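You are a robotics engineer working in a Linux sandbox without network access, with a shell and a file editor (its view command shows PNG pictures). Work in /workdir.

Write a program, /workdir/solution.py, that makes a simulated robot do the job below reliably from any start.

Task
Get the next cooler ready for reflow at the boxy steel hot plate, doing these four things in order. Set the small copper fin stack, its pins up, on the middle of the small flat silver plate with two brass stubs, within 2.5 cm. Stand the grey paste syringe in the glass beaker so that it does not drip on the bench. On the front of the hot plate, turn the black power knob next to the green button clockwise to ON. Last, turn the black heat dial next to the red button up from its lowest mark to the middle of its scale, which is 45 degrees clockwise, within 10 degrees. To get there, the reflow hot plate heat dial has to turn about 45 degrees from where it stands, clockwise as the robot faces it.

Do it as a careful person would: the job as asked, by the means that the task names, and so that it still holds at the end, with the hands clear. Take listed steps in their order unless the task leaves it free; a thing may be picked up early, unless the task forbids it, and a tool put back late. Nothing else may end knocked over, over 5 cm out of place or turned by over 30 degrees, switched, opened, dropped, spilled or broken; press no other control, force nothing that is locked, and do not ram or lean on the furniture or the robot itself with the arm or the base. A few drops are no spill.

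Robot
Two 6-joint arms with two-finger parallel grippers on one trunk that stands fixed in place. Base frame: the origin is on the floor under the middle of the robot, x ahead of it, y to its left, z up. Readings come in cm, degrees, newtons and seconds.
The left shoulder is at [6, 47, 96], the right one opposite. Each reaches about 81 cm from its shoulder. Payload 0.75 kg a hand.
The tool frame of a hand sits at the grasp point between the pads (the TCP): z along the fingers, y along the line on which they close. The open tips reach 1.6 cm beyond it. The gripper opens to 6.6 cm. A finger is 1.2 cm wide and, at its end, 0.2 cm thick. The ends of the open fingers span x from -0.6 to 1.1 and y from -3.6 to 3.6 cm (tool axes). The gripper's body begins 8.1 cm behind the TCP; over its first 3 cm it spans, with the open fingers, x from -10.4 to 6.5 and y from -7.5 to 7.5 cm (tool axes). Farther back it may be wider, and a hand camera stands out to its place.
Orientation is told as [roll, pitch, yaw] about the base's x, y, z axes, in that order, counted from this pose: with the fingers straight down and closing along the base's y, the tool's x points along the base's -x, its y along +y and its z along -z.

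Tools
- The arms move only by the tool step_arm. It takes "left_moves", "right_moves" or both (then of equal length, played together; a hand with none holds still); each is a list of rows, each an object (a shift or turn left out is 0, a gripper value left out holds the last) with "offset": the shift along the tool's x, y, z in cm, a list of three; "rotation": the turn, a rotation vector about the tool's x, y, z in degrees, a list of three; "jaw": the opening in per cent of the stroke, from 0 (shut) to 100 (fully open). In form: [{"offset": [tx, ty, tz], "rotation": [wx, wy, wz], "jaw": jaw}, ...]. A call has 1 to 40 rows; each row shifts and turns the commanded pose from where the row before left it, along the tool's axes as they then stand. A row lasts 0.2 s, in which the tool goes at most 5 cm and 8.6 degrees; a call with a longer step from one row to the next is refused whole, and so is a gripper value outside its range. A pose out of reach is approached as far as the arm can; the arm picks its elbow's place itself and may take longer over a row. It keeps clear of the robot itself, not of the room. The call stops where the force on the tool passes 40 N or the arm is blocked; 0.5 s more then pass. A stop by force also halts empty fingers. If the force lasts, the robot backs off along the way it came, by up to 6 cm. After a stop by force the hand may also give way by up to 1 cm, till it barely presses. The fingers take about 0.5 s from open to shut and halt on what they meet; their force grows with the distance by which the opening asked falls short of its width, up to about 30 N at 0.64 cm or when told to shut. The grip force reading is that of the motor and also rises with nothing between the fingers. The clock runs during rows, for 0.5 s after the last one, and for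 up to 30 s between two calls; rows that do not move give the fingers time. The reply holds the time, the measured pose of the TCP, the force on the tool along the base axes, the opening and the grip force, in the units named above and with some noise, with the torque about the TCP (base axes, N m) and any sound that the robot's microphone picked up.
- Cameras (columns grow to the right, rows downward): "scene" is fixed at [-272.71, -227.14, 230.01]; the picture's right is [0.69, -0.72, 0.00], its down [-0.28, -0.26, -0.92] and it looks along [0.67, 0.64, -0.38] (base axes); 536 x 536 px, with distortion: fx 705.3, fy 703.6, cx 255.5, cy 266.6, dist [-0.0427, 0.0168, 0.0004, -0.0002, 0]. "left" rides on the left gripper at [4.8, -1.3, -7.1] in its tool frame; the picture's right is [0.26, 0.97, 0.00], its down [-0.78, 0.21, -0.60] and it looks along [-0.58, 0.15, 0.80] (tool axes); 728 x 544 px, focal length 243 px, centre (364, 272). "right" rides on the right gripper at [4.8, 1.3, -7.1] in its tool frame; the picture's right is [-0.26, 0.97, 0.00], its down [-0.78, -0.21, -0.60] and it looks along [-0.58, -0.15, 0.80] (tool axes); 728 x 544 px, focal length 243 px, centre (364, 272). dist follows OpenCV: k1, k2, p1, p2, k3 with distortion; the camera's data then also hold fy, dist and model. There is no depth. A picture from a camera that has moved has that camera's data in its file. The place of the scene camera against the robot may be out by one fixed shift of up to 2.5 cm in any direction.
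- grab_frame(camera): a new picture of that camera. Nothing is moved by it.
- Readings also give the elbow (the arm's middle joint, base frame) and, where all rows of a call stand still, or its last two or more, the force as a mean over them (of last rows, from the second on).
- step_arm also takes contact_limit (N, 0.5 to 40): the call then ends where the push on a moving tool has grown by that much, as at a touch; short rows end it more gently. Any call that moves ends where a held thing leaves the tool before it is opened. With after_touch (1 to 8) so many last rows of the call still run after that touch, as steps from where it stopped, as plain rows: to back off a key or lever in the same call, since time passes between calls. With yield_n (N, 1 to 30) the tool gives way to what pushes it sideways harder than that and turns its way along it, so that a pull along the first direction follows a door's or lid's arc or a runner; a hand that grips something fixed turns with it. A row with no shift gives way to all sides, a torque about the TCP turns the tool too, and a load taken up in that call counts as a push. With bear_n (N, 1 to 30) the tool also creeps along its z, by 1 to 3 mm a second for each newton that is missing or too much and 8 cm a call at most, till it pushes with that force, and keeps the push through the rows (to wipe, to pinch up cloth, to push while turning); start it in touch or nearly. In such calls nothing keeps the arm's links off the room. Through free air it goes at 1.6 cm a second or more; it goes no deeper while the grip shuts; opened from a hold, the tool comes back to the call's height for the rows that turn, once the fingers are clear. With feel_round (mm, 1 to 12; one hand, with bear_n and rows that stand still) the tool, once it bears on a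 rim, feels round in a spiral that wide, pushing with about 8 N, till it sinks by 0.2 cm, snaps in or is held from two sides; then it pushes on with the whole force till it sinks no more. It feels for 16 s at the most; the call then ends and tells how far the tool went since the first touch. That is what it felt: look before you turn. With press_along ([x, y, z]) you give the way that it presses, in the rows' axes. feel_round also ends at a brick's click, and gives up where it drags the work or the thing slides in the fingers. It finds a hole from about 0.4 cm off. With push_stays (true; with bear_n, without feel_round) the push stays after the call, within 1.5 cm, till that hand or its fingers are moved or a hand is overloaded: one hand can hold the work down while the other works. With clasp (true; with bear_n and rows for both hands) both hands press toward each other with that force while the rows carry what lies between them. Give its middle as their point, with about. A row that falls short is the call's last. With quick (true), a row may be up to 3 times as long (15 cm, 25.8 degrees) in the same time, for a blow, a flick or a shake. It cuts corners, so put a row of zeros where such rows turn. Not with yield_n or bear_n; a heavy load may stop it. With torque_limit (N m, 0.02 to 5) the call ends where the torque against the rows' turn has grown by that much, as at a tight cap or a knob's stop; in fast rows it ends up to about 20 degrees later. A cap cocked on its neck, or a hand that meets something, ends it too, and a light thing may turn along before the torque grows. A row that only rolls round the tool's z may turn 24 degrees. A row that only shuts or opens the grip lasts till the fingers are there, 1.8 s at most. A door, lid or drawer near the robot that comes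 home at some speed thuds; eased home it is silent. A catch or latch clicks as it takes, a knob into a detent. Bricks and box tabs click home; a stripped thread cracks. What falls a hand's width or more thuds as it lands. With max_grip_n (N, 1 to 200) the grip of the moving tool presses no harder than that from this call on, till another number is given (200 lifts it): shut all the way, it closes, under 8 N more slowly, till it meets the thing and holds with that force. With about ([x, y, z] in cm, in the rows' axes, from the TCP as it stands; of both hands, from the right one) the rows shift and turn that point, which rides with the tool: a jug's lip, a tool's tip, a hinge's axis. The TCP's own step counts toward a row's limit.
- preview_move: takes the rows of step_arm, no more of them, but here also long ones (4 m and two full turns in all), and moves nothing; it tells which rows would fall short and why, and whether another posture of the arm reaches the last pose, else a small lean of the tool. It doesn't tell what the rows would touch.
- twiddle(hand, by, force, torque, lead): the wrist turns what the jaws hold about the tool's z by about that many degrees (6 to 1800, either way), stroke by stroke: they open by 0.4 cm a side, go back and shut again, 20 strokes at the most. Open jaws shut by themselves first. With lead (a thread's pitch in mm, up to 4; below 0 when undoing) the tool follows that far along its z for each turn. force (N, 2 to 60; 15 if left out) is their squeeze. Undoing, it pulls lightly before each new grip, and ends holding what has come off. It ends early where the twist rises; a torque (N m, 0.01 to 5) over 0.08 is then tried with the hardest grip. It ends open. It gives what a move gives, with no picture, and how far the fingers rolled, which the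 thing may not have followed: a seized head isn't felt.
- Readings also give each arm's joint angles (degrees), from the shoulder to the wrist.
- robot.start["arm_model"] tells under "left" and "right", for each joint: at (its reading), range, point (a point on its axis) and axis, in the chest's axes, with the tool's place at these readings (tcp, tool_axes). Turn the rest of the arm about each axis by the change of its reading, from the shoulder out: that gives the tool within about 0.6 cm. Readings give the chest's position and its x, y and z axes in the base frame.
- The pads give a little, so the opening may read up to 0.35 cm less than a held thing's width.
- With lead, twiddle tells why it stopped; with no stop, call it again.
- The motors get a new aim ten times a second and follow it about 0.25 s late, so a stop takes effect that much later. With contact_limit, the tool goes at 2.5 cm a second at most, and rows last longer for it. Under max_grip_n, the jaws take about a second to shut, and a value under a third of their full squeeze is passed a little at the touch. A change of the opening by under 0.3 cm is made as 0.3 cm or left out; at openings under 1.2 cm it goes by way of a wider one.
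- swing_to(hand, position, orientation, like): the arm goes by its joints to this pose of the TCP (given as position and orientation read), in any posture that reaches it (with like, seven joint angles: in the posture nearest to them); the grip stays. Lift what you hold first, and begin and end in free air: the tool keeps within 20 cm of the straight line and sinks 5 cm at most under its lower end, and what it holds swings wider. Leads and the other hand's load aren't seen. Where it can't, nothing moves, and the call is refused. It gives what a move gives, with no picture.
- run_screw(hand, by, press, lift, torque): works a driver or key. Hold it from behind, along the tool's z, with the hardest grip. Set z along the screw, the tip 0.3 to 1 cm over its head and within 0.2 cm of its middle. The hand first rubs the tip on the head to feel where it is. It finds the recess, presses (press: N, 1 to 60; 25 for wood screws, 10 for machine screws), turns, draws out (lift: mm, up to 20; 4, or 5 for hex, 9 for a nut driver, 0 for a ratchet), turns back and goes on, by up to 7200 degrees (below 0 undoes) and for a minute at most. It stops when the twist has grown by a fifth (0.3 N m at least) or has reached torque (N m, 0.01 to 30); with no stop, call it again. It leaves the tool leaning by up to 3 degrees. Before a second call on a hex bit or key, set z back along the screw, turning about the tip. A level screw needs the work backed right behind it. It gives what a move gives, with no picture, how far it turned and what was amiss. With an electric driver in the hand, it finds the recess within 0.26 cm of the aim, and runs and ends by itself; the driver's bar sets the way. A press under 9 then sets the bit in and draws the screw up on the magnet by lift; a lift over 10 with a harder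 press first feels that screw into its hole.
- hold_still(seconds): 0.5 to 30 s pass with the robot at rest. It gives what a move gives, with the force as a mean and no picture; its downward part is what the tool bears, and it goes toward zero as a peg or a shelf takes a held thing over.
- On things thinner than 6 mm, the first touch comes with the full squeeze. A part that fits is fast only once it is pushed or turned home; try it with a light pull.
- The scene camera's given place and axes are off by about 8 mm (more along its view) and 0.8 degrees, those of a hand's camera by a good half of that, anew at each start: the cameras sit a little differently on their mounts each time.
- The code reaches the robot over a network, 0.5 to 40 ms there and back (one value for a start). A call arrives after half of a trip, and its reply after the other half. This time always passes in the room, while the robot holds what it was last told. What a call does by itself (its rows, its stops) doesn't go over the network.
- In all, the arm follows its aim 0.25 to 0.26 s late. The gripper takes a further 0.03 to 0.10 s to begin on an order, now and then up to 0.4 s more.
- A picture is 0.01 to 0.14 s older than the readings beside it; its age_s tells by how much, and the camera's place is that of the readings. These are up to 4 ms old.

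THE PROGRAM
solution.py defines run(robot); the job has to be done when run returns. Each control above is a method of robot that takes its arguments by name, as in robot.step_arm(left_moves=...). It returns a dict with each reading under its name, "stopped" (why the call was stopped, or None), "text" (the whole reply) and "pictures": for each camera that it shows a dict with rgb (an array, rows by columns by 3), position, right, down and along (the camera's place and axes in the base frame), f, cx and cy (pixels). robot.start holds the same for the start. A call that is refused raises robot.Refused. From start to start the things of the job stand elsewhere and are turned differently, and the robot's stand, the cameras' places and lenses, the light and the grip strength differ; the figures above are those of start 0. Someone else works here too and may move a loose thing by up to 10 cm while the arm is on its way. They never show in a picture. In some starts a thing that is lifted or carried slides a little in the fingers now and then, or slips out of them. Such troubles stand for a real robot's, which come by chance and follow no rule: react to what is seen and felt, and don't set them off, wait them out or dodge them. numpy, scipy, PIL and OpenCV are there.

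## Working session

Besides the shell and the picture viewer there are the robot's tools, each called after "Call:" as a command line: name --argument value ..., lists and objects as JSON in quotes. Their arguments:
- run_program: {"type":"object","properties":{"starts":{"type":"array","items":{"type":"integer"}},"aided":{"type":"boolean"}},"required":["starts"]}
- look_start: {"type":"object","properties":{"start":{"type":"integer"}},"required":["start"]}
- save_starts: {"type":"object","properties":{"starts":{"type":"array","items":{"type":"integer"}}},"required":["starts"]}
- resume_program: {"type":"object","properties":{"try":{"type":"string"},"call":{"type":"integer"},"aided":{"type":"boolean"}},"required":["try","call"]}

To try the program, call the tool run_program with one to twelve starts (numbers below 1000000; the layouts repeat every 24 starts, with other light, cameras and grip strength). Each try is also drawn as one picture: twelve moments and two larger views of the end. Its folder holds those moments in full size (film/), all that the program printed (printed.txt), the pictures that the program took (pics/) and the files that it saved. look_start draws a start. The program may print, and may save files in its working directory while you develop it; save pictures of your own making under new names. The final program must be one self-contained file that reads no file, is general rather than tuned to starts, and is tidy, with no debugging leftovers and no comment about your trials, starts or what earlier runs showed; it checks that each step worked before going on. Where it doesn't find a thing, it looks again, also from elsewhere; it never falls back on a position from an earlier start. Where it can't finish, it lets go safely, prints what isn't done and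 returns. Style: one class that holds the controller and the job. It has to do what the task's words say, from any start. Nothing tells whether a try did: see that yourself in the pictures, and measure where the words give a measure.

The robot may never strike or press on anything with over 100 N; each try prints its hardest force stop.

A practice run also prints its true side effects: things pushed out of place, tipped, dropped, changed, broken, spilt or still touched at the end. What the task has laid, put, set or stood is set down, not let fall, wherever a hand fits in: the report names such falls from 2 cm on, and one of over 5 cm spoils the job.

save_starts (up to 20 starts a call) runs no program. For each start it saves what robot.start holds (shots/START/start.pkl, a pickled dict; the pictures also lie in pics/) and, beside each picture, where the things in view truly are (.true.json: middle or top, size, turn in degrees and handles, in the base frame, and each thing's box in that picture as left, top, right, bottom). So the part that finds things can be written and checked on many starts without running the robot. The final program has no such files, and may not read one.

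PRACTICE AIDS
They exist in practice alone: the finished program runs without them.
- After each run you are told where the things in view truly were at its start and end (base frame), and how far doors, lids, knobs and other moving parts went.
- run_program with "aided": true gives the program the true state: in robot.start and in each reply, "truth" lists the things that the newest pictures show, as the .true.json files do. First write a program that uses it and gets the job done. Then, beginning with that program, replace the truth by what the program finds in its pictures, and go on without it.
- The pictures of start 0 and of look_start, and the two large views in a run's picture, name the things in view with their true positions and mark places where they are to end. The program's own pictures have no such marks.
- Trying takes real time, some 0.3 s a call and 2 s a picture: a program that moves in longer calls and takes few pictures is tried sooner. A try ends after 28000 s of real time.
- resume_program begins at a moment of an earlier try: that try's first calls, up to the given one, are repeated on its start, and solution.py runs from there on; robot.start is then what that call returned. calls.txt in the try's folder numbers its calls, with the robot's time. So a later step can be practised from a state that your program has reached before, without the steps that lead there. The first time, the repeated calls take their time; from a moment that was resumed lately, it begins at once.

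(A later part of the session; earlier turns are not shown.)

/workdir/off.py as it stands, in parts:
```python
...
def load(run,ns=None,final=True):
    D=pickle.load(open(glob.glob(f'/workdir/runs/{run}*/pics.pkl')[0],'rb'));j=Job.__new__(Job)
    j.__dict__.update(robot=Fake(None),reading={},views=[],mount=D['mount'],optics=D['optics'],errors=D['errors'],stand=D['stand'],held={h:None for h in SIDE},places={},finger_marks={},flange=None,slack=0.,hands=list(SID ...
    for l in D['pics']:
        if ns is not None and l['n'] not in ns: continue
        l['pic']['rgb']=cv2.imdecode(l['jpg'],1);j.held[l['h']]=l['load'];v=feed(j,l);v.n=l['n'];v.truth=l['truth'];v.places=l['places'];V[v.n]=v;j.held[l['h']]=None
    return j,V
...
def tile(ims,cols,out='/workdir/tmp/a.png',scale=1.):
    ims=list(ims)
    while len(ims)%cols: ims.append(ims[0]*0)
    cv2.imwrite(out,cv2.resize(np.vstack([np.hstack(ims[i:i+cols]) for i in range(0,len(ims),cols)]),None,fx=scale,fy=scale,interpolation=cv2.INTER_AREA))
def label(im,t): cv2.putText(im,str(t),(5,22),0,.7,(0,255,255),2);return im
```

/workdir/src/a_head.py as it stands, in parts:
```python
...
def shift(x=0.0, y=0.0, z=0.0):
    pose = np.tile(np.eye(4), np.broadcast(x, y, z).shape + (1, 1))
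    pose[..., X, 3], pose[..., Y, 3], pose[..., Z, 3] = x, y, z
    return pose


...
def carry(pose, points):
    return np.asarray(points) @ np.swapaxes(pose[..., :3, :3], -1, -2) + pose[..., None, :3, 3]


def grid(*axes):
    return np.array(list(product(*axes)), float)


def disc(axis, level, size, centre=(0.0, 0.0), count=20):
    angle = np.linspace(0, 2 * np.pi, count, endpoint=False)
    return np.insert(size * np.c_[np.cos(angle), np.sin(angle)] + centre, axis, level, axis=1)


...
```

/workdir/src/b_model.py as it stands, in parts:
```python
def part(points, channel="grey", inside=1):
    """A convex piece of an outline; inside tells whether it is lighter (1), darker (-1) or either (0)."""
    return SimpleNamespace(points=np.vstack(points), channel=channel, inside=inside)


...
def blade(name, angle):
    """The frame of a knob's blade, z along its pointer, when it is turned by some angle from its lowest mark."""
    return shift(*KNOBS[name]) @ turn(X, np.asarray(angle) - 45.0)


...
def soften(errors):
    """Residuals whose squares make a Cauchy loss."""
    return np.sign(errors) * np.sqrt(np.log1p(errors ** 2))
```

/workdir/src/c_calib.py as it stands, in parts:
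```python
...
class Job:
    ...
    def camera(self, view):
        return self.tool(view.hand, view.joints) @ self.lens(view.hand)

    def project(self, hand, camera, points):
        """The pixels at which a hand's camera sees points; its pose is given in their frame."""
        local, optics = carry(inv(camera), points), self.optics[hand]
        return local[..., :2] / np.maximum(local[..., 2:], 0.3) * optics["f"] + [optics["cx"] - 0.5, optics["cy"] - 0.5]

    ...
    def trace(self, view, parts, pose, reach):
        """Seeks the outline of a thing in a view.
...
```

```bash
cd /workdir; cat src/f_stack.py src/g_syringe.py src/h_knob.py; cat devjob.py; cat solution.py
```

```text
    # Handling

    def approach(self, name, hand, grasp, level=0.0):
        """Brings the open hand up to a thing and looks again; False if the thing is no longer where it was."""
        before = self.places[name].copy()
        self.travel(hand, lying(*before, level) @ grasp @ shift(z=-RUN_UP))
        if not self.note(name, [self.observe(hand)], level):
            self.search(name)
            return False
        change = self.places[name] - before
        return norm(change[:2]) < 1.0 and abs(change[2]) < 8.0

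    def take(self, name, hand, grasp, level=0.0):
        """Picks a thing up; False if it had been moved or the fingers missed it."""
        thing = THINGS[name]
        if not self.approach(name, hand, grasp, level):
            return False
        pick = lying(*self.places[name], level) @ grasp
        self.grip(hand, thing.jaw)
        if self.slide(hand, pick @ shift(z=-0.9)):
            self.settle(hand, pick @ shift(z=-0.9))
            self.settle(hand, pick, tries=2)
        if self.miss(hand, pick) < 0.8:
            self.grip(hand, 0.0)
            if abs(self.width(hand) - thing.width) < 0.45:
                self.held[hand] = carry(inv(grasp), thing.skin)
                self.slide(hand, shift(z=3.5) @ pick)
                return True
            self.grip(hand, thing.jaw)
        self.withdraw(hand)
        self.locate(name, hand, level)
        return False

    def withdraw(self, hand):
        self.slide(hand, self.tool(hand) @ shift(z=-RUN_UP), 2.0)
        self.grip(hand, STROKE)

    def locate(self, name, hand, level=0.0):
        if not self.note(name, [self.observe(hand)], level):
            self.search(name)

    def recheck(self, name, hand, pose):
        """Looks at a thing from near a pose, past the load in the hand; False if it is no longer where it was."""
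        before = self.places[name].copy()
        offsets = grid(np.arange(-8, 9, 2), np.arange(-8, 9, 2), (0.0, 1.5))
        poses = shift(*offsets.T) @ pose
        corners = carry(lying(*before), THINGS[name].parts[0].points)
        outline = np.vstack([corners, (corners + corners.mean(axis=0)) / 2])
        seen = sample(self.free_pixels(hand), self.project(hand, poses @ self.lens(hand), outline)).mean(axis=1)
        cost = self.rate(hand, poses, self.width(hand), self.held[hand]) + norm(offsets, axis=1) / 4 - 8 * seen
        self.travel(hand, poses[cost.argmin()] if np.isfinite(cost.min()) else pose)
        if not self.note(name, [self.observe(hand)]):
            self.search(name)
            return False
        return norm((self.places[name] - before)[:2]) < 1.0

    # The fin stack

    def stack_costs(self, hand, poses):
        """What it costs a hand to take or leave the stack at each of some poses with each of the grasps."""
        tools = (poses[:, None] @ STACK_GRASPS).reshape(-1, 4, 4)
        cost = self.rate(hand, tools, ignore=(STACK, PLATE, "bench"))
        good = np.isfinite(cost)
        cost[good] += self.rate(hand, tools[good] @ shift(z=-RUN_UP), ignore=(STACK,)) / 2
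        cost[good] += self.rate(hand, shift(z=3.5) @ tools[good], ignore=(STACK, PLATE)) / 2
        return cost.reshape(len(poses), -1) + STACK_GRASP_COSTS / 2

    def plate_goals(self):
        """Poses of the stack on the plate, and what each costs for being askew or off the middle."""
        x, y, yaw = self.places[PLATE]
        twist, back = grid(np.arange(0, 360, 15), (0.0, 0.8)).T
        return lying(x - back, y, yaw + twist, PLATE_HEIGHT), 1.5 * abs(np.sin(np.radians(twist))) + 2.0 * back

    def stack_gap(self, poses):
        """How far the stack would stand from other things and from the bench's rim at each pose."""
        points = carry(poses, THINGS[STACK].skin)
        return np.minimum(self.distance(points, (STACK, "bench")), points[..., X] + 29.0).min(axis=-1)

    def stack_plan(self):
        """The next move that brings the stack to the plate, by way of a free spot if no grasp suits both ends.

        Gives the hand, the grasp and the goal, or None if the stack cannot be taken where it stands.
        """
        here = lying(*self.places[STACK], self.stack_level)
        takes = np.array([self.stack_costs(hand, here[None]) for hand in self.hands])
        if takes.min() > 4.0:
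            return None
        goals, costs = self.plate_goals()
        puts = np.array([self.stack_costs(hand, goals) for hand in self.hands]) + costs[:, None]
        totals = takes + puts
        if totals.min() > 5.0:
            spots = lying(*grid(np.arange(-23, -8, 3.5), np.arange(-14, 19, 4), np.arange(0, 360, 30)).T)
            spots = spots[self.stack_gap(spots) > 2.0]
            stops = np.array([self.stack_costs(hand, spots) for hand in self.hands])
            onward = (stops + puts.min(axis=1, keepdims=True)).min(axis=(0, 2)) + norm(spots[:, :3, 3] - here[:3, 3], axis=1) / 20
            relays = takes + stops + onward[:, None] + 3.0
            if relays.size and relays.min() < totals.min():
                totals, goals = relays, spots
        hand, goal, grasp = np.unravel_index(totals.argmin(), totals.shape)
        return (self.hands[hand], STACK_GRASPS[grasp], goals[goal]) if np.isfinite(totals.min()) else None

    def drag_plan(self):
        """The hand, the pose with its shut fingertips on the fins, and the shift that brings the stack within reach."""
        x, y, yaw = self.places[STACK]
        here = lying(x, y, yaw, self.stack_level)
        heading, length = grid(np.arange(0, 360, 22.5), (3.0, 5.0, 7.0, 9.5, 12.0)).T
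        pulls = shift(*(turn(Z, heading)[:, :3, X] * length[:, None]).T)
        gaps = np.array([self.stack_gap((np.eye(4) + share * (pulls - np.eye(4))) @ here) for share in (0.0, 0.25, 0.5, 0.75, 1.0)])
        costs = length / 6 + 8 * np.maximum(np.minimum(gaps[0] + 0.3, 1.5) - gaps[1:].min(axis=0), 0) + np.maximum(2.0 - gaps[-1], 0)
        for twist in (-12.0, 0.0, 12.0):
            takes = [self.stack_costs(hand, pulls @ here @ turn(Z, twist)).min(axis=1) for hand in self.hands]
            costs += np.minimum(np.min(takes, axis=0), 6.0) * (0.5 if twist else 1.5)
        azimuth, tilt, roll, along = grid(np.arange(-75, 76, 15), (20, 32, 44, 56), (-60, -30, 0, 30, 60), (-2.0, 0.0, 2.0)).T
        turns = pointing(azimuth, tilt, roll)
        tips = carry(turns, np.vstack(fingers(FINGER, 0.0)))
        lowest = tips[np.arange(len(tips)), tips[..., Z].argmin(axis=1)]
        touches = shift(*(carry(here, np.c_[along, 0 * along, 0 * along + STACK_HEIGHT]) - lowest).T) @ turns
        best = np.inf, None
        for hand in self.hands:
            first = self.rate(hand, touches, 0.0, ignore=(STACK,), wanted=2.5) + (tilt / 50) ** 2 + (roll / 90) ** 2 + abs(along) / 2
            some = np.argsort(first)[:40]
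            for index in np.argsort(costs)[:8]:
                totals = first[some] + costs[index] + self.rate(hand, pulls[index] @ touches[some], 0.0, ignore=(STACK,), wanted=2.5)
                if totals.min() < best[0]:
                    best = totals.min(), (hand, touches[some[totals.argmin()]], pulls[index])
        if best[1] is None:
            raise Trouble("the fin stack is out of reach")
        return best[1]

    def drag_stack(self):
        """Draws the stack to where it can be gripped, with the shut fingertips pressed on its fins."""
        hand, touch, pull = self.drag_plan()
        grasp = inv(lying(*self.places[STACK], self.stack_level)) @ touch
        if not self.approach(STACK, hand, grasp, self.stack_level):
            return
        touch = lying(*self.places[STACK], self.stack_level) @ grasp
        self.grip(hand, 0.0)
        if self.slide(hand, shift(z=0.6) @ touch):
            self.drive(hand, [self.aim_for(hand, touch)], 0.6, press=7.0)
            start, count = self.tool(hand), int(norm(pull[:3, 3]) / 2.0) + 1
            for index in range(1, count + 1):
                waypoint = shift(*pull[:3, 3] * index / count) @ start
                if not self.drive(hand, [self.aim_for(hand, waypoint)], 0.6, press=7.0) or self.miss(hand, waypoint) > 1.8:
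                    break
            self.places[STACK][:2] += (self.tool(hand) - start)[:2, 3]
        self.drive(hand, [self.aim_for(hand, shift(z=2.0) @ self.tool(hand))], 1.2)
        self.withdraw(hand)
        self.locate(STACK, hand, self.stack_level)

    def carry_stack(self, hand, grasp, goal):
        """Takes the stack and sets it down at a goal."""
        if not self.take(STACK, hand, grasp, self.stack_level):
            return
        del self.places[STACK]
        if goal[Z, 3] > 0:
            goal = inv(lying(*self.places[PLATE])) @ goal
            self.recheck(PLATE, hand, shift(z=2.5) @ lying(*self.places[PLATE]) @ goal @ grasp)
            goal = lying(*self.places[PLATE]) @ goal
        self.travel(hand, shift(z=2.5) @ goal @ grasp)
        if self.slide(hand, shift(z=0.9) @ goal @ grasp):
            self.settle(hand, shift(z=0.9) @ goal @ grasp, 0.3)
            self.slide(hand, shift(z=-0.4) @ goal @ grasp)
        left = self.tool(hand) @ inv(grasp)
        self.places[STACK], self.stack_level = np.r_[left[:2, 3], arc(left[Y, X], left[X, X])], goal[Z, 3]
        self.relax(hand)
        self.held[hand] = None
        self.grip(hand, STROKE)
        self.withdraw(hand)
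        self.locate(STACK, hand, self.stack_level)

    # The syringe

    def insertions(self, hand, hold):
        """Ways to lower the syringe into the beaker, nozzle first: the tool's poses over and in it, and the costs."""
        lean, height = np.meshgrid((-12.0, -4.0, 4.0, 11.0, 17.0, 22.0), np.arange(0.7, 4.0, 0.2), indexing="ij")
        standing = turn(Y, 90 + lean) @ turn(X, 180.0) @ shift(-SYRINGE_END) @ hold
        lowered = shift(-0.62 * (RIM_HEIGHT - height) * np.tan(np.radians(lean)), 0.0, height) @ standing
        wall = np.vstack([disc(Z, RIM_HEIGHT - below, RIM, count=60) for below in (0.0, 1.0)])
        gap = finger_distance(carry(inv(lowered), wall), RELEASE_JAW).min(axis=-1)
        fit = np.where(gap > 0.3, (height / 1.3) ** 2 + 10 * np.maximum(0.6 - gap, 0) + (lean / 30) ** 2, np.inf)
        best = np.arange(len(fit)), fit.argmin(axis=1)
        beaker = lying(*self.places[BEAKER][:2], np.arange(-135, 136, 15))[:, None]
        over = (beaker @ shift(z=RIM_HEIGHT + 2.2) @ standing[best]).reshape(-1, 4, 4)
        inside = (beaker @ lowered[best]).reshape(-1, 4, 4)
        cost = self.rate(hand, inside, RELEASE_JAW, ignore=(BEAKER, SYRINGE)) + np.tile(fit[best], len(beaker))
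        good = np.isfinite(cost)
        cost[good] += self.rate(hand, over[good], 2 * BARREL, ignore=(SYRINGE,)) / 2
        cost[good] += self.rate(hand, inside[good] @ shift(z=-RUN_UP), ignore=(BEAKER, SYRINGE)) / 2
        return over, inside, cost

    def syringe_plan(self):
        """The best hand, hold and lean with which to take the syringe to the beaker."""
        picks = lying(*self.places[SYRINGE], BARREL) @ SYRINGE_LEANS @ SYRINGE_HOLDS
        best = np.inf, None
        for hand in self.hands:
            cost = self.rate(hand, picks, THINGS[SYRINGE].jaw, ignore=(SYRINGE, "bench")) + SYRINGE_GRASP_COSTS
            cost += self.rate(hand, picks @ shift(z=-RUN_UP), ignore=(SYRINGE,)) / 2
            for index in np.argsort(cost)[:20]:
                if cost[index] < best[0]:
                    hold = SYRINGE_HOLDS[index]
                    total = cost[index] + self.insertions(hand, hold)[2].min()
                    if total < best[0]:
                        best = total, (hand, hold, SYRINGE_LEANS[index])
        return best[1]

    def carry_syringe(self, hand, hold, lean):
        if not self.take(SYRINGE, hand, shift(z=BARREL) @ lean @ hold):
            return
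        del self.places[SYRINGE]
        self.glance(hand)
        for _ in range(3):
            over, inside, cost = self.insertions(hand, hold)
            if self.recheck(BEAKER, hand, over[cost.argmin()]):
                break
        over, inside, _ = (values[cost.argmin()] for values in self.insertions(hand, hold))
        self.travel(hand, over)
        self.settle(hand, over, 0.3)
        self.glance(hand)
        self.slide(hand, inside)
        self.glance(hand)
        self.held[hand] = None
        self.grip(hand, RELEASE_JAW)
        self.glance(hand)
        self.withdraw(hand)
        self.beaker_top = 11.2
        self.observe(hand)

    # The knobs

    def stroke_plan(self, name, start, end):
        """The best stroke that turns a knob from one angle toward another: hand, hold, first and last angle.

        The jaws shut at the first angle, which brings the blade in line with them, and then turn it to the last.
        """
        angles = np.linspace(start, end, int(abs(end - start) / 10) + 2)
        poses = (blade(name, angles)[:, None] @ KNOB_HOLDS).reshape(-1, 4, 4)
        best = np.inf, None
        for hand in self.hands:
            near, far = (self.rate(hand, tools, KNOB_JAW, ignore=(name,), wanted=1.0).reshape(len(angles), -1)
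                         for tools in (poses, poses @ shift(z=-RUN_UP)))
            for first, last in product(range(len(angles)), range(1, len(angles))):
                lead, rest = abs(angles[first] - start), abs(end - angles[last])
                if first <= last and lead <= 46:
                    costs = near[first:last + 1].max(axis=0) + (far[first] + far[last]) / 4 + KNOB_HOLD_COSTS
                    costs += (lead / 28) ** 2 + rest / 12 + 2.0 * (rest > 0)
                    if costs.min() < best[0]:
                        best = costs.min(), (hand, KNOB_HOLDS[costs.argmin()], angles[first], angles[last])
        if best[1] is None:
            raise Trouble(f"the {name} is out of reach")
        return best[1]

    def stroke(self, name, hand, hold, first, last):
        pose = blade(name, first) @ hold
        self.travel(hand, pose @ shift(z=-RUN_UP))
        self.observe(hand)
        self.grip(hand, KNOB_JAW)
        if self.slide(hand, pose @ shift(z=-1.2)):
            self.settle(hand, pose @ shift(z=-1.2))
            self.settle(hand, pose, tries=3)
            self.glance(hand)
            self.grip(hand, 0.0)
            self.glance(hand)
            for angle in np.linspace(first, last, int(abs(last - first) / 6) + 2)[1:]:
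                self.nudge(hand, blade(name, angle) @ hold)
            self.settle(hand, blade(name, last) @ hold, 0.25, 2)
            self.grip(hand, KNOB_JAW)
        self.withdraw(hand)
        self.observe(hand)
import sys,pickle,time,glob,os
exec(''.join(open(f).read() for f in sorted(glob.glob('/workdir/src/*.py'))))
np.set_printoptions(linewidth=200,suppress=True,precision=2)
NAMES={STACK:'pasted fin stack',PLATE:'dull cold plate',SYRINGE:'paste syringe',BEAKER:'glass beaker'}
class Dev(Job):
    watch=STACK
    def drive(s,hand,path,pace,**k):
        ok=super().drive(hand,path,pace,**k);s.log('   off',(s.tool(hand)-s.tool(hand,path[-1]))[:3,3],'dq',(s.joints(hand)-path[-1]).round(1));return ok
    def __init__(s,robot,state=None):
        s.f=open('log.txt','w');s.steps=[];s.pics=[];s.truth={};s.n=0;s.t0=time.time()
        if state:
            s.flange=None;s.__dict__.update(pickle.load(open(state,'rb')));s.robot=robot;s.reading.update(robot.start);s.views=[SimpleNamespace(**v) for v in s.views]
        else: super().__init__(robot)
        s.eat(robot.start)
    def eat(s,r):
        for t in r.get('truth') or []: s.truth[t['name']]=t
    def log(s,*a): print(s.n,*a,file=s.f,flush=True)
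    def say(s,*a): s.log('##',*a);print(*a)
    def true(s,name):
        if name in KNOBS: return s.truth.get('reflow hot plate '+('power switch' if name[0]=='p' else name),{}).get('now')
        t=s.truth.get(NAMES[name]);k=s.truth.get('reflow hot plate power switch')
        if not t or not k: return np.full(3,np.nan)
        c=np.array(t['centre'])-np.array(k['pivot'])+[0,9.8,4.8]
        if name==PLATE: c[:2]-=.9*np.array([np.cos(np.radians(t['yaw'])),np.sin(np.radians(t['yaw']))])
        return np.r_[c[:2],t['yaw']] if name!=SYRINGE else np.r_[c,t['yaw'],t['tilt']]
    def step(s,hand,rows,**k):
        ok=super().step(hand,rows,**k);s.n+=1;s.eat(s.reading);T=s.tool(hand)
        s.log(hand,len(rows),k or '','p',T[:3,3],'z',T[:3,2],'q',s.joints(hand).round(1),'F',s.reading[hand+'_ft_force'],'M',s.reading[hand+'_torque'][0],'w',s.width(hand),s.reading[hand+'_finger_force'],'t',s.reading['clock'],'' if ok else s.reading['stopped'],'wind %.1f'%(s.wind(hand)+SAG*radius(hand,s.joints(hand))),'S',s.true(s.watch),*[l for l in s.reading['text'].split('\n') if any(w in l.lower() for w in('sound','click','thud','microphone'))])
        s.steps.append(dict(n=s.n,h=hand,rows=rows,k=k,pose=s.read_pose(hand),F=s.reading[hand+'_ft_force'],T=s.reading[hand+'_torque'],w=s.width(hand),ok=ok,held=s.held[hand] is not None))
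        return ok
    def snap(s,hand):
        rb=s.robot;r=rb.grab_frame(camera=hand);s.n+=1;s.eat(r)
        s.robot=SimpleNamespace(grab_frame=lambda camera:r);v=super().snap(hand);s.robot=rb;v.n=s.n
        s.pics.append(dict(n=s.n,h=hand,pic={k:x for k,x in r['pictures'][hand].items() if k!='rgb'},jpg=cv2.imencode('.png',np.asarray(r['pictures'][hand]['rgb']))[1],read={k:x for k,x in s.reading.items() if k not in('pictures','truth')},truth=dict(s.truth),load=s.held[hand],errors={h:e.copy() for h,e in s.errors.items()},stand=s.stand.copy(),places=dict(s.places)))
        s.log('snap',hand);return v
    def find(s,name,views,height=0.):
        p=super().find(name,views,height)
        s.log('find',name,[v.n for v in views],p,'true',s.true(name),[round(float(x[1]),2) for x in s.last_fits]);return p
    def route(s,hand,goal,ignore=()):
        r=super().route(hand,goal,ignore);s.log('route',len(r[0]),'short',round(r[1],2));return r
    def state(s,name='state.pkl'):
        d={k:v for k,v in s.__dict__.items() if k not in('robot','f','pics','t0','steps')};d['reading']={k:v for k,v in s.reading.items() if k!='pictures'}
        d['views']=[{k:getattr(v,k) for k in('hand','joints','marks','n')} for v in s.views]
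        pickle.dump(d,open(name,'wb'));s.say('state',name,'at call',s.n)
    def save(s):
        pickle.dump(s.steps,open('steps.pkl','wb'));pickle.dump(dict(pics=s.pics,mount=s.mount,optics=s.optics,errors=s.errors,stand=s.stand),open('pics.pkl','wb'));s.say('real %.0f s, cpu %.0f, calls %d'%(time.time()-s.t0,time.process_time(),s.n))
exec(open('/workdir/devjob.py').read())
def run(robot):
    j=Dev(robot,'/workdir/runs/010_start5/state2.pkl')
    try:
        for name,end in (('power knob',90),('heat dial',45)):
            j.watch=name;a=0
            for k in range(3):
                p=j.stroke_plan(name,a,end);j.say(name,p[0],p[2:]);j.stroke(name,*p);a=j.true(name);j.say(j.n,a)
                if abs(a-end)<5: break
    finally: j.save()
```

```bash
cd /workdir; ls runs; ls runs/013_start5; cat lg.sh; cat off.py; cat lay.py; cat tmp/show.py; ./lg.sh 013_start5 0 100 | cut -c1-230 | head -90
```

```text
003_start0
004_start13
004_start5
004_start7
005_start13
006_start3
007_start0
007_start5
007_start8
008_start0
008_start5
008_start8
009_start5
010_start14
010_start5
011_start0
011_start1
012_start2
012_start3
013_start5
calls.txt
film
film.png
log.txt
pics
pics.pkl
printed.txt
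solution.py
steps.pkl
#!/bin/bash
# lg.sh run from to : compact log
awk -v a=$2 -v b=$3 '$1>=a && $1<=b' /workdir/runs/$1*/log.txt | grep -v ' route ' | sed -E 's/ z \[[^]]*\]//; s/ F \[[^]]*\]//; s/ t [0-9.]+//; s/ +/ /g; s/\[ /[/g' | awk '{ if ($2=="off") {$1=""; printf " %s", $0} else printf "\n%s", $0 }' | sed -E 's/ dq \[[^ ]* ([^ ]*) [^]]*\]/ d1 \1/; s/ q \[[^ ]* ([^ ]*) ([^ ]*) [^]]*\]/ q \1 \2/' | cut -c1-${4:-170}; echo
import sys,pickle,time,glob; sys.path.insert(0,'/workdir')
SRC=''.join(open(f).read() for f in sorted(glob.glob('/workdir/src/*.py')))
exec(SRC)
class Fake:
    def __init__(s,start): s.start=start
    def grab_frame(s,camera): return {'pictures':{camera:s.pic}}
def feed(j,l):
    j.robot.pic=l['pic'];j.reading.update(l['read']);return j.snap(l['h'])
def draw(j,v,things,reach=2):
    im=(255*(np.clip(v.colour[:,:,::-1],0,255)/255)**.8).astype('u1')
    for parts,pose in things:
        m=j.trace(v,parts,pose,reach)
        for p,r in zip(j.project(v.hand,inv(pose)@j.camera(v),m[:,:3]),m): 
            if 0<=p[0]<727 and 0<=p[1]<543: im[int(round(p[1])),int(round(p[0]))]=(0,255,0) if r[7]>.06 and abs(r[6])<1.2 else (0,0,255)
    return np.ascontiguousarray(im[::-1,::-1])
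np.set_printoptions(linewidth=200,suppress=True,precision=2)
NAMES={STACK:'pasted fin stack',PLATE:'dull cold plate',SYRINGE:'paste syringe',BEAKER:'glass beaker'}
def load(run,ns=None,final=True):
    D=pickle.load(open(glob.glob(f'/workdir/runs/{run}*/pics.pkl')[0],'rb'));j=Job.__new__(Job)
    j.__dict__.update(robot=Fake(None),reading={},views=[],mount=D['mount'],optics=D['optics'],errors=D['errors'],stand=D['stand'],held={h:None for h in SIDE},places={},finger_marks={},flange=None,slack=0.,hands=list(SIDE),strain={h:np.zeros(6) for h in SIDE},stack_level=0.);V={}
    for l in D['pics']:
        if ns is not None and l['n'] not in ns: continue
        l['pic']['rgb']=cv2.imdecode(l['jpg'],1);j.held[l['h']]=l['load'];v=feed(j,l);v.n=l['n'];v.truth=l['truth'];v.places=l['places'];V[v.n]=v;j.held[l['h']]=None
    return j,V
def true(v,name):
    t=v.truth.get(NAMES[name]);k=v.truth.get('reflow hot plate power switch')
    c=np.array(t['centre'])-np.array(k['pivot'])+[0,9.8,4.8]
    if name==PLATE: c[:2]-=.9*np.array([np.cos(np.radians(t['yaw'])),np.sin(np.radians(t['yaw']))])
    return np.r_[c[:2],t['yaw']]
def tile(ims,cols,out='/workdir/tmp/a.png',scale=1.):
    ims=list(ims)
    while len(ims)%cols: ims.append(ims[0]*0)
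    cv2.imwrite(out,cv2.resize(np.vstack([np.hstack(ims[i:i+cols]) for i in range(0,len(ims),cols)]),None,fx=scale,fy=scale,interpolation=cv2.INTER_AREA))
def label(im,t): cv2.putText(im,str(t),(5,22),0,.7,(0,255,255),2);return im
exec(open('/workdir/off.py').read())
import json
def layout(s):
    T={}
    for c in ['scene','left','right']:
        for t in json.load(open(f'/workdir/shots/{s}/pics/000_{c}.true.json'))['things']: T[t['name']]=t
    d=pickle.load(open(f'/workdir/shots/{s}/start.pkl','rb'))
    j=Job(Fake(d));j.slack=0.;j.hands=list(SIDE)
    j.stand=np.r_[np.array(T['reflow hot plate power switch']['pivot'])-[0,9.8,4.8],0]
    v=SimpleNamespace(truth=T)
    for n in NAMES: j.places[n]=true(v,n)
    return j
exec(open('/workdir/off.py').read())
# show.py cols scale run:n,n,n ...
ims=[]
for a in sys.argv[3:]:
    run,ns=a.split(':');ns=[int(x) for x in ns.split(',')] if ns[0]!='-' else int(ns)
    if isinstance(ns,int): ns=[p['n'] for p in pickle.load(open(glob.glob(f'/workdir/runs/{run}*/pics.pkl')[0],'rb'))['pics']][ns:]
    j,V=load(run,ns)
    ims+=[label(draw(j,v,[(HOT_PLATE,np.eye(4))]+[(THINGS[n].parts,lying(*p)) for n,p in v.places.items()]),f'{run} {k}') for k,v in V.items()]
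tile(ims,int(sys.argv[1]),scale=float(sys.argv[2]))
```

```bash
cd /workdir; cut -c1-260 runs/013_start5/log.txt | grep -v ' route ' | sed -E 's/ z \[[^]]*\]//; s/ +/ /g' | grep -v ' off ' | head -90; python tmp/show.py 4 0.55 013_start5:-8
```

```text
109 ## power knob left (np.float64(27.0), np.float64(90.0))
110 left 11 p [-8.47 11.68 7.83] q [ 55.2 31.7 99.1 -109.3 42.8 150.9] F [1.8, -1.2, 3.9] M -0.08 w 6.6 0.0 t 207.7 wind 0.6 S 0.0
111 left 1 p [-8.44 11.67 7.75] q [ 55.2 31.8 99. -109.4 42.9 150.8] F [1.0, -0.3, 5.0] M -0.02 w 6.6 0.0 t 208.4 wind 0.8 S 0.0
112 snap left
113 left 2 p [-8.45 11.69 7.61] q [ 55.3 31.9 99.1 -109.3 43. 150.8] F [-0.3, -0.2, 4.7] M 0.04 w 4.0 0.1 t 214.1 wind 0.8 S 0.0
114 left 2 p [-7.63 11.47 7.15] q [ 54.6 33.4 97.4 -109.6 42.3 150.4] F [-8.7, 10.9, 3.2] M -0.01 w 4.0 0.0 t 215.0 wind 0.6 S 0.0
115 left 2 p [-6.25 11.21 6.69] q [ 53.4 35.5 94.5 -109.7 41.4 149.8] F [-9.9, 10.4, 4.6] M -0.08 w 4.0 0.0 t 215.9 wind 0.9 S 0.0
116 left 2 p [-5.08 10.85 6.78] q [ 52.5 36.9 91.8 -109.7 40.5 148.2] F [-9.9, 11.2, 3.9] M 0.07 w 4.0 0.1 t 216.8 wind 0.8 S 0.0
117 left 2 p [-3.97 10.58 6.34] q [ 51.6 38.7 89.1 -109.3 39.5 147.4] F [-9.8, 10.8, 4.2] M 0.04 w 4.0 0.1 t 217.7 wind 0.8 S 0.0
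118 left 1 p [-2.84 10.4 5.95] q [ 50.7 40.5 86.6 -109.5 38.7 147.3] F [-9.9, 11.2, 5.7] M -0.09 w 4.0 0.0 t 218.5 wind 1.1 S 0.0
119 left 1 p [-2.81 10.38 5.95] q [ 50.7 40.5 86.5 -109.4 38.7 147.3] F [-10.7, 10.0, 4.8] M -0.08 w 4.0 0.0 t 219.2 wind 0.9 S 0.0
120 snap left
121 left 2 p [-2.71 10.48 6.05] q [ 50.6 40.5 86.5 -109.7 38.8 147.8] F [-11.7, 7.8, 5.5] M 0.09 w 1.01 33.5 t 220.5 wind 1.0 S 28.1
122 left 1 p [-2.71 10.48 6.05] q [ 50.6 40.5 86.5 -109.7 38.8 147.8] F [-11.2, 11.0, 6.0] M 0.09 w 1.01 33.1 t 221.2 wind 1.1 S 28.1
123 snap left
124 left 3 p [-2.73 10.32 6.12] q [ 50.9 40.6 85. -105. 38.7 137.9] F [-9.5, 10.3, 4.6] M 0.02 w 1.01 33.6 t 222.6 wind 0.9 S 33.9
125 left 3 p [-2.74 10.16 6.17] q [ 51.6 41.2 82.8 -99.4 39.9 126.6] F [-8.2, 13.8, 5.2] M -0.02 w 1.01 33.1 t 223.7 wind 1.1 S 40.6
126 left 3 p [-2.74 10. 6.2 ] q [ 52.3 42.1 80.4 -94.7 41.8 117.1] F [-7.5, 15.0, 3.0] M -0.07 w 1.01 33.6 t 224.8 wind 0.7 S 46.4
127 left 3 p [-2.74 9.85 6.21] q [ 52.8 42.8 78.3 -90.7 43.2 108.6] F [-8.2, 13.8, 4.5] M -0.06 w 1.01 32.7 t 226.0 wind 1.0 S 51.1
128 left 3 p [-2.76 9.69 6.19] q [ 53.4 44. 76. -88. 45.5 100.7] F [-4.1, 12.7, 3.1] M -0.14 w 1.01 33.2 t 227.1 wind 0.7 S 57.4
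129 left 3 p [-2.73 9.55 6.17] q [ 53.9 45.2 73.5 -85. 47.8 92.4] F [-2.9, 12.0, 3.9] M -0.15 w 1.01 33.2 t 228.2 wind 0.9 S 63.1
130 left 3 p [-2.74 9.39 6.13] q [ 54.5 46.6 70.5 -82.2 50.5 83.8] F [-3.1, 12.6, 3.4] M -0.2 w 1.01 33.7 t 229.3 wind 0.8 S 69.1
131 left 3 p [-2.75 9.25 6.06] q [ 55. 48.1 67.9 -80.8 53. 77.6] F [-1.6, 12.7, 5.0] M -0.16 w 1.01 32.6 t 230.4 wind 1.1 S 74.4
132 left 3 p [-2.74 9.12 6.03] q [ 55.5 49.6 65.3 -79.6 55.5 70.6] F [1.0, 11.9, 4.4] M -0.19 w 1.01 32.4 t 231.6 wind 1.0 S 80.2
133 left 3 p [-2.76 8.97 5.92] q [ 56.1 51.8 61.8 -78.7 58.8 63.4] F [0.7, 13.8, 3.6] M -0.15 w 1.01 33.5 t 232.7 wind 0.8 S 86.4
134 left 2 p [-2.74 8.86 5.86] q [ 56.4 53.1 59.7 -78.5 60.7 59.3] F [4.0, 10.4, 3.3] M -0.49 w 0.99 32.9 t 233.8 wind 0.7 S 90.0 heard: click
135 left 2 p [-3.79 8.23 5.28] q [ 57.6 53.5 59.7 -77.5 61.4 57. ] F [-4.2, 8.7, 3.5] M -0.1 w 4.0 0.0 t 234.9 wind 0.8 S 90.0
136 left 3 p [-5.06 7.92 5.95] q [ 58.9 51.7 61.9 -77.5 62.2 58.2] F [13.6, -18.9, -6.7] M -0.07 w 4.0 0.1 t 236.1 wind -1.5 S 90.0
137 left 2 p [-6.56 7.73 6.48] q [ 60.4 50.3 63.5 -76.9 64. 58.7] F [12.3, -20.2, -7.3] M -0.08 w 4.0 0.1 t 237.0 wind -1.7 S 90.0
138 left 2 p [-8.03 7.63 6.7 ] q [ 61.7 48.6 66.4 -76.8 64.6 59.7] F [8.7, -13.3, -7.4] M -0.1 w 4.0 0.0 t 237.9 wind -1.6 S 90.0
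139 left 2 p [-9.34 7.21 7.29] q [ 63.2 47.7 67. -76.3 66.2 59.3] F [11.0, -18.6, -6.2] M -0.01 w 4.0 0.1 t 238.9 wind -1.5 S 90.0
140 left 2 p [-9.39 7.36 7.37] q [ 63.2 47.3 67.5 -76.3 66.2 59.7] F [9.9, -20.4, -6.6] M 0.07 w 6.6 0.1 t 240.0 wind -1.6 S 90.0
141 left 1 p [-9.39 7.36 7.38] q [ 63.2 47.3 67.5 -76.3 66.2 59.7] F [9.5, -18.6, -6.0] M 0.06 w 6.6 0.1 t 240.7 wind -1.4 S 90.0
142 snap left
142 ## 142 90.0
142 ## heat dial right (np.float64(0.0), np.float64(45.0))
143 left 27 p [-29.52 52.29 31.96] q [ 1. -23.3 91.8 -0.4 110.6 0.9] F [9.0, -1.4, 8.3] M 0.1 w 6.6 0.1 t 253.2 wind -0.7 S 0.0
144 right 21 p [-7.15 -7.47 9.55] q [ 54.8 42.7 67.2 -62.4 79.3 52.2] F [-11.9, -16.1, 1.3] M -0.18 w 6.6 0.0 t 258.9 wind 0.8 S 0.0
145 right 1 p [-7.07 -7.35 9.5 ] q [ 54.9 42.9 67. -62.6 79.1 52.4] F [-8.1, -12.0, 2.2] M -0.18 w 6.6 0.0 t 259.7 wind 0.8 S 0.0
146 snap right
147 right 2 p [-7.07 -7.22 9.36] q [ 55. 43. 66.9 -62.7 79.1 52.5] F [-8.6, -13.0, 2.0] M 0.23 w 4.0 0.0 t 264.2 wind 0.8 S 0.0
148 right 1 p [-6.28 -7.61 9.02] q [ 54. 43.4 66.7 -63.1 78.1 52.9] F [-10.0, -10.7, 2.9] M -0.13 w 4.0 0.1 t 264.9 wind 1.0 S 0.0
149 right 2 p [-5.23 -8.14 8.73] q [ 52.8 43.8 66.6 -63.6 76.5 52.9] F [-7.7, -8.3, 3.3] M -0.11 w 4.0 0.0 t 265.9 wind 0.9 S 0.0
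150 right 2 p [-4.34 -8.76 7.88] q [ 51.7 44.9 66.5 -64.3 75.5 52.9] F [-14.1, -15.9, 2.3] M -0.13 w 4.0 0.0 t 266.8 wind 0.9 S 0.0
151 right 1 p [-3.38 -9.06 7.69] q [ 50.7 45.8 65.2 -64.6 74.8 52.6] F [-13.6, -15.1, 3.1] M -0.13 w 4.0 0.0 t 267.5 wind 1.1 S 0.0
152 right 2 p [-2.35 -9.56 7.39] q [ 49.4 46.1 65. -64.9 73. 52.7] F [-1.8, -1.6, 5.1] M -0.16 w 4.0 0.0 t 268.4 wind 1.1 S 0.0
153 right 1 p [-2.33 -9.67 7.18] q [ 49.4 46.1 65.6 -65.5 72.7 53.7] F [1.3, 2.8, 5.0] M -0.04 w 4.0 0.1 t 269.1 wind 0.9 S 0.0
154 right 1 p [-2.33 -9.67 7.16] q [ 49.4 46.1 65.6 -65.5 72.7 53.7] F [2.1, 2.7, 5.1] M -0.05 w 4.0 0.0 t 269.9 wind 0.9 S 0.0
155 snap right
156 right 2 p [-2.38 -9.6 7.09] q [ 49.4 46.2 65.7 -65.5 72.7 53.7] F [-3.3, -3.9, 3.9] M 0.3 w 2.69 33.5 t 271.1 wind 0.9 S 0.1
157 right 1 p [-2.37 -9.6 7.09] q [ 49.4 46.2 65.7 -65.5 72.7 53.7] F [-2.8, -4.1, 4.2] M 0.22 w 2.69 32.6 t 271.9 wind 0.9 S 0.1
158 snap right
159 right 3 p [-2.55 -9.56 7.41] q [ 49. 43.6 68.2 -63.4 69.4 56.2] F [14.8, 19.7, -5.0] M -0.35 w 0.9 33.4 t 273.1 wind -1.6 S 5.4
160 right 3 p [-2.56 -9.71 7.52] q [ 48.2 41.2 71. -61.7 65.7 59.8] F [12.8, 19.2, -2.4] M -0.33 w 0.9 32.8 t 274.2 wind -1.1 S 11.0
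161 right 3 p [-2.54 -9.91 7.62] q [ 47.2 38.8 73.9 -60.1 61.6 63.6] F [12.0, 19.0, -4.1] M -0.32 w 0.9 32.7 t 275.4 wind -1.4 S 16.8
162 right 3 p [ -2.53 -10.08 7.71] q [ 46.1 36.4 77. -58.8 56.9 67.5] F [10.8, 17.9, -2.1] M -0.33 w 0.9 33.3 t 276.5 wind -1.0 S 22.8
163 right 3 p [ -2.54 -10.29 7.79] q [ 44.9 34. 80.3 -57.7 51.8 71.5] F [8.3, 19.0, -3.3] M -0.27 w 0.9 32.9 t 277.6 wind -1.3 S 29.1
164 right 2 p [ -2.53 -10.48 7.83] q [ 43.9 32.1 83. -57.4 47.6 75. ] F [6.1, 16.4, -1.8] M -0.29 w 0.9 33.2 t 278.5 wind -0.9 S 34.0
165 right 3 p [ -2.52 -10.63 7.87] q [ 42.6 30.2 85.8 -56.8 42.6 78.7] F [8.0, 15.8, -4.4] M -0.19 w 0.9 32.2 t 279.6 wind -1.4 S 39.8
166 right 3 p [ -2.54 -10.82 7.86] q [ 41.5 28.6 88.7 -57.7 37.8 83.4] F [1.4, 12.9, -1.4] M -0.23 w 0.9 32.9 t 280.8 wind -0.6 S 45.0
167 right 1 p [ -2.52 -10.86 7.86] q [ 41. 28.2 89.2 -57.1 36.3 83.5] F [-2.0, 11.2, -1.1] M -0.45 w 0.9 33.4 t 281.5 wind -0.4 S 46.1
168 right 2 p [ -2.54 -10.86 7.87] q [ 41.1 28.2 89.2 -57.1 36.5 83.5] F [-20.3, -10.0, 1.5] M 0.4 w 0.9 33.1 t 282.4 wind 1.0 S 46.1
169 right 2 p [ -2.52 -10.89 7.9 ] q [ 41. 28.1 89.2 -57.1 36.4 83.5] F [1.0, 0.3, 0.3] M -0.09 w 3.98 0.2 t 284.4 wind 0.0 S 46.1
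170 right 3 p [ -2.95 -11.61 9.11] q [ 41.2 26.1 90.6 -57.8 37.8 83.6] F [14.8, 11.4, -5.6] M 0.22 w 3.98 0.0 t 285.5 wind -1.7 S 46.1
171 right 2 p [ -4.12 -11.05 9.14] q [ 42.3 24.9 92. -56.7 37.8 83.6] F [13.6, 13.1, -3.5] M -0.36 w 3.98 0.1 t 286.4 wind -1.4 S 46.1
172 right 2 p [ -5.52 -10.86 10.58] q [ 43.6 22.1 93.8 -56.1 39. 83.9] F [13.6, 11.8, -3.9] M 0.18 w 3.98 0.0 t 287.4 wind -1.5 S 46.1
173 right 2 p [ -7.17 -11.01 11.79] q [ 45. 18.9 96.2 -55.1 40.5 83.6] F [13.4, 10.4, -4.1] M 0.22 w 3.98 0.0 t 288.3 wind -1.5 S 46.1
174 right 2 p [ -7.23 -11.07 11.77] q [ 45. 18.9 96.1 -54.6 40.8 83.2] F [-5.7, -6.2, -2.5] M 0.25 w 6.6 0.1 t 289.8 wind 0.0 S 46.1
175 right 1 p [ -7.22 -11.06 11.79] q [ 45. 18.9 96.1 -54.5 40.8 83.2] F [-5.5, -6.2, -1.8] M 0.19 w 6.6 0.0 t 290.6 wind 0.1 S 46.1
176 snap right
176 ## 176 46.1
176 ## real 99 s, cpu 26, calls 176
```

View /workdir/tmp/a.png

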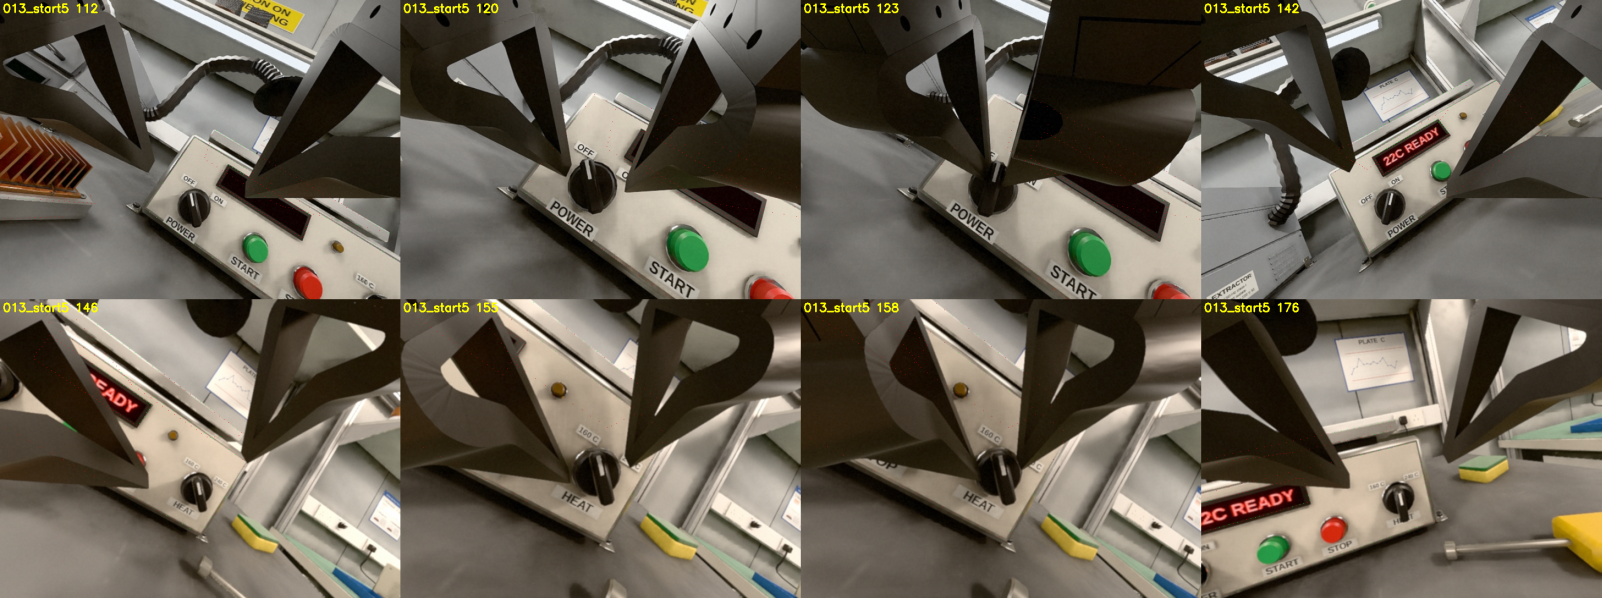

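```bash
cd /workdir; cat > tmp/t20.py <<'E'
exec(open('/workdir/off.py').read())
j,V=load('013_start5')
ims=[]
for n,v in V.items():
    name='power knob' if v.hand=='left' else 'heat dial'
    t=v.truth['reflow hot plate '+('power switch' if name[0]=='p' else name)]
    if n==112: print(t)
    if n==146: print(t)
    a=t['now'];B=blade(name,a)
    c=j.project(v.hand,j.camera(v),carry(B,[[-1.5,0,0]]))[0]
    im=(255*(np.clip(v.colour[:,:,::-1],0,255)/255)**.55).astype('u1')
    K=4;R=55
    M=np.array([[-K,0,K*(R+c[0])],[0,-K,K*(R+c[1])]],float)
    z=cv2.warpAffine(im,M,(2*R*K,2*R*K),flags=cv2.INTER_CUBIC)
    def P(pts,col):
        p=j.project(v.hand,j.camera(v),carry(B,pts));p=p@M[:,:2].T+M[:,2]
        for q in p: cv2.circle(z,tuple(np.rint(q).astype(int)),1,col,-1)
    P(disc(X,0,1.7,count=40),(255,255,0));P(disc(X,-1.2,1.6,count=40),(0,255,0))
    P(grid([-2.7],[-.45,.45],np.linspace(-1.7,1.7,12)),(0,0,255))
    ims.append(label(z,f'{n} {a}'))
tile(ims,4,scale=.9)
E
python tmp/t20.py
```

```text
{'name': 'reflow hot plate power switch', 'centre': [56.8, 4.8, 89.8], 'handles': [[56.0, 4.8, 89.8]], 'moves': 'turns', 'axis': [1.0, 0.0, 0.0], 'pivot': [57.9, 4.8, 89.8], 'now': 0.0, 'shut_open': [0.0, 90.0]}
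{'name': 'reflow hot plate heat dial', 'centre': [56.8, -15.8, 91.0], 'handles': [[56.0, -15.8, 91.0]], 'moves': 'turns', 'axis': [1.0, 0.0, 0.0], 'pivot': [57.9, -15.8, 91.0], 'now': 0.0, 'shut_open': [0.0, 90.0]}
```

View /workdir/tmp/a.png

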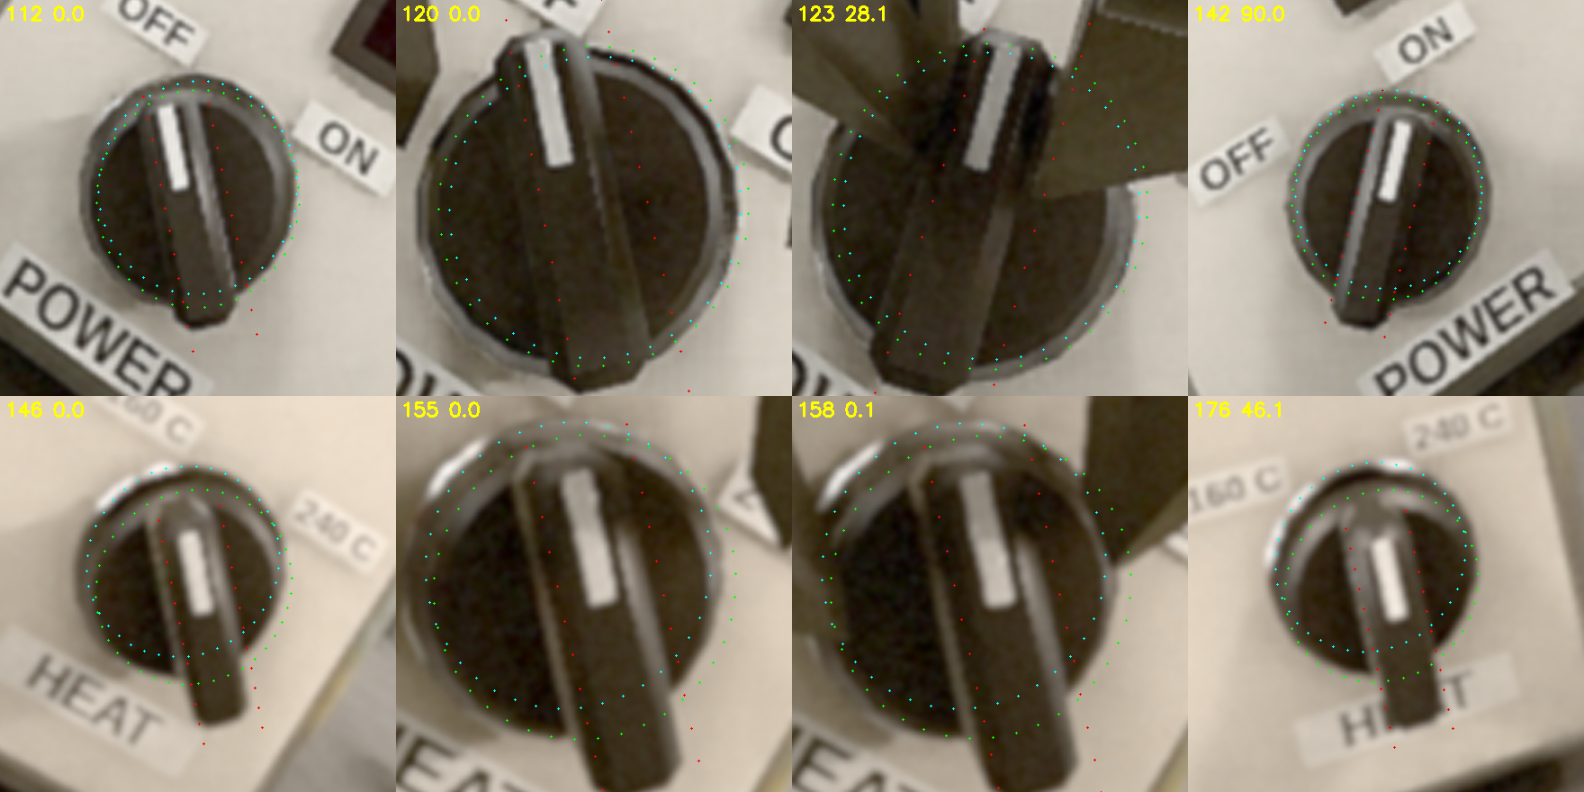

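```bash
cd /workdir; cat > tmp/t21.py <<'E'
exec(open('/workdir/off.py').read())
j,V=load('013_start5')
def parts(g):
    R0,D1,R1,BX,BL,BW,PX,P0,P1,PW=g
    return [part([disc(X,0.0,R0,count=32),disc(X,-.15,R0,count=32)],inside=-1),part([disc(X,-.15,R1,count=32),disc(X,-D1,R1,count=32)],inside=-1),
      part([grid([-D1,-BX],[-BW,BW],[-BL,BL])],inside=-1),part([grid([-PX],[-PW,PW],[P0,P1])])]
g=np.array([1.8,1.2,1.6,2.5,1.6,.4,2.6,.3,1.4,.12])
views=list(V.values());names=['power knob' if v.hand=='left' else 'heat dial' for v in views]
ang=[v.truth['reflow hot plate '+('power switch' if n[0]=='p' else n)]['now'] for v,n in zip(views,names)]
off=np.zeros((8,3))
def pose(i,o): return shift(0,o[0],o[1])@blade(names[i],ang[i]+o[2])
for i,v in enumerate(views):
    o,sh=j.fit(parts(g)[:3],[v],lambda o:pose(i,np.r_[o,0]),np.zeros(2),[1.,1.],(8,5,3));off[i,:2]=o
for reach in (4,3,3,2,2,2):
    base=parts(g);M=[]
    for i,v in enumerate(views):
        m=j.trace(v,base,pose(i,off[i]),reach);m=m[m[:,7]>.1]
        J=[]
        for k in range(10):
            # movement of each mark with the parameter, by nearest hull edge interpolation
            d=np.zeros((len(m),3));g2=g.copy();g2[k]+=.01
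            A=np.vstack([p.points for p in base]);Bq=np.vstack([p.points for p in parts(g2)])
            own=np.concatenate([[q]*len(p.points) for q,p in enumerate(base)])
            for r,pt in enumerate(m[:,:3]):
                a,b=np.triu_indices(len(A),1);ok=own[a]==own[b];a,b=a[ok],b[ok]
                e=A[b]-A[a];t=np.clip(((pt-A[a])*e).sum(1)/np.maximum((e*e).sum(1),1e-9),0,1);dist=norm(A[a]+t[:,None]*e-pt,axis=1)+1e-4*norm(e,axis=1);w=dist.argmin()
                d[r]=((Bq-A)[a[w]]*(1-t[w])+(Bq-A)[b[w]]*t[w])/.01
            J.append(d)
        M.append((m,np.array(J)))
    def res(x):
        dg=x[:10];o=x[10:].reshape(8,3);out=[]
        for i,(v,(m,J)) in enumerate(zip(views,M)):
            p=m[:,:3]+np.einsum('k,krd->rd',dg,J)
            out.append((j.project(v.hand,j.camera(v),carry(pose(i,o[i]),p))*m[:,3:5]).sum(1)-m[:,5])
        return np.r_[soften(np.concatenate(out)),dg/.3,o[:,2]/3]
    x=least_squares(res,np.r_[np.zeros(10),off.ravel()]).x;g=g+x[:10];off=x[10:].reshape(8,3);print(g)
print(off)
ims=[]
for i,v in enumerate(views):
    B=pose(i,off[i]);c=j.project(v.hand,j.camera(v),carry(B,[[-1.5,0,0]]))[0]
    im=(255*(np.clip(v.colour[:,:,::-1],0,255)/255)**.55).astype('u1');K=4;R=55
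    Mx=np.array([[-K,0,K*(R+c[0])],[0,-K,K*(R+c[1])]],float);z=cv2.warpAffine(im,Mx,(2*R*K,2*R*K),flags=cv2.INTER_CUBIC)
    for p in parts(g):
        q=j.project(v.hand,j.camera(v),carry(B,p.points))@Mx[:,:2].T+Mx[:,2];cv2.polylines(z,[cv2.convexHull(np.rint(q).astype(np.int32))],True,(0,255,0))
    ims.append(z)
tile(ims,4,scale=.8)
E
python tmp/t21.py
```

```text
[1.83 0.44 1.7  2.26 1.59 0.4  2.61 0.31 1.53 0.14]
[1.83 0.43 1.7  2.26 1.58 0.4  2.58 0.32 1.52 0.14]
[1.83 0.43 1.7  2.31 1.57 0.4  2.58 0.31 1.52 0.13]
[1.84 0.43 1.7  2.31 1.57 0.4  2.6  0.32 1.53 0.14]
[1.84 0.43 1.7  2.31 1.56 0.4  2.6  0.33 1.53 0.14]
[1.84 0.43 1.7  2.3  1.56 0.4  2.59 0.33 1.53 0.14]
[[ 0.14 -0.11 -0.11]
 [ 0.15 -0.17  0.82]
 [ 0.14 -0.17 -2.98]
 [ 0.09 -0.15 -1.47]
 [-0.06 -0.17 -0.88]
 [-0.06 -0.14 -0.68]
 [-0.08 -0.16 -0.8 ]
 [-0.02 -0.23  0.08]]
```

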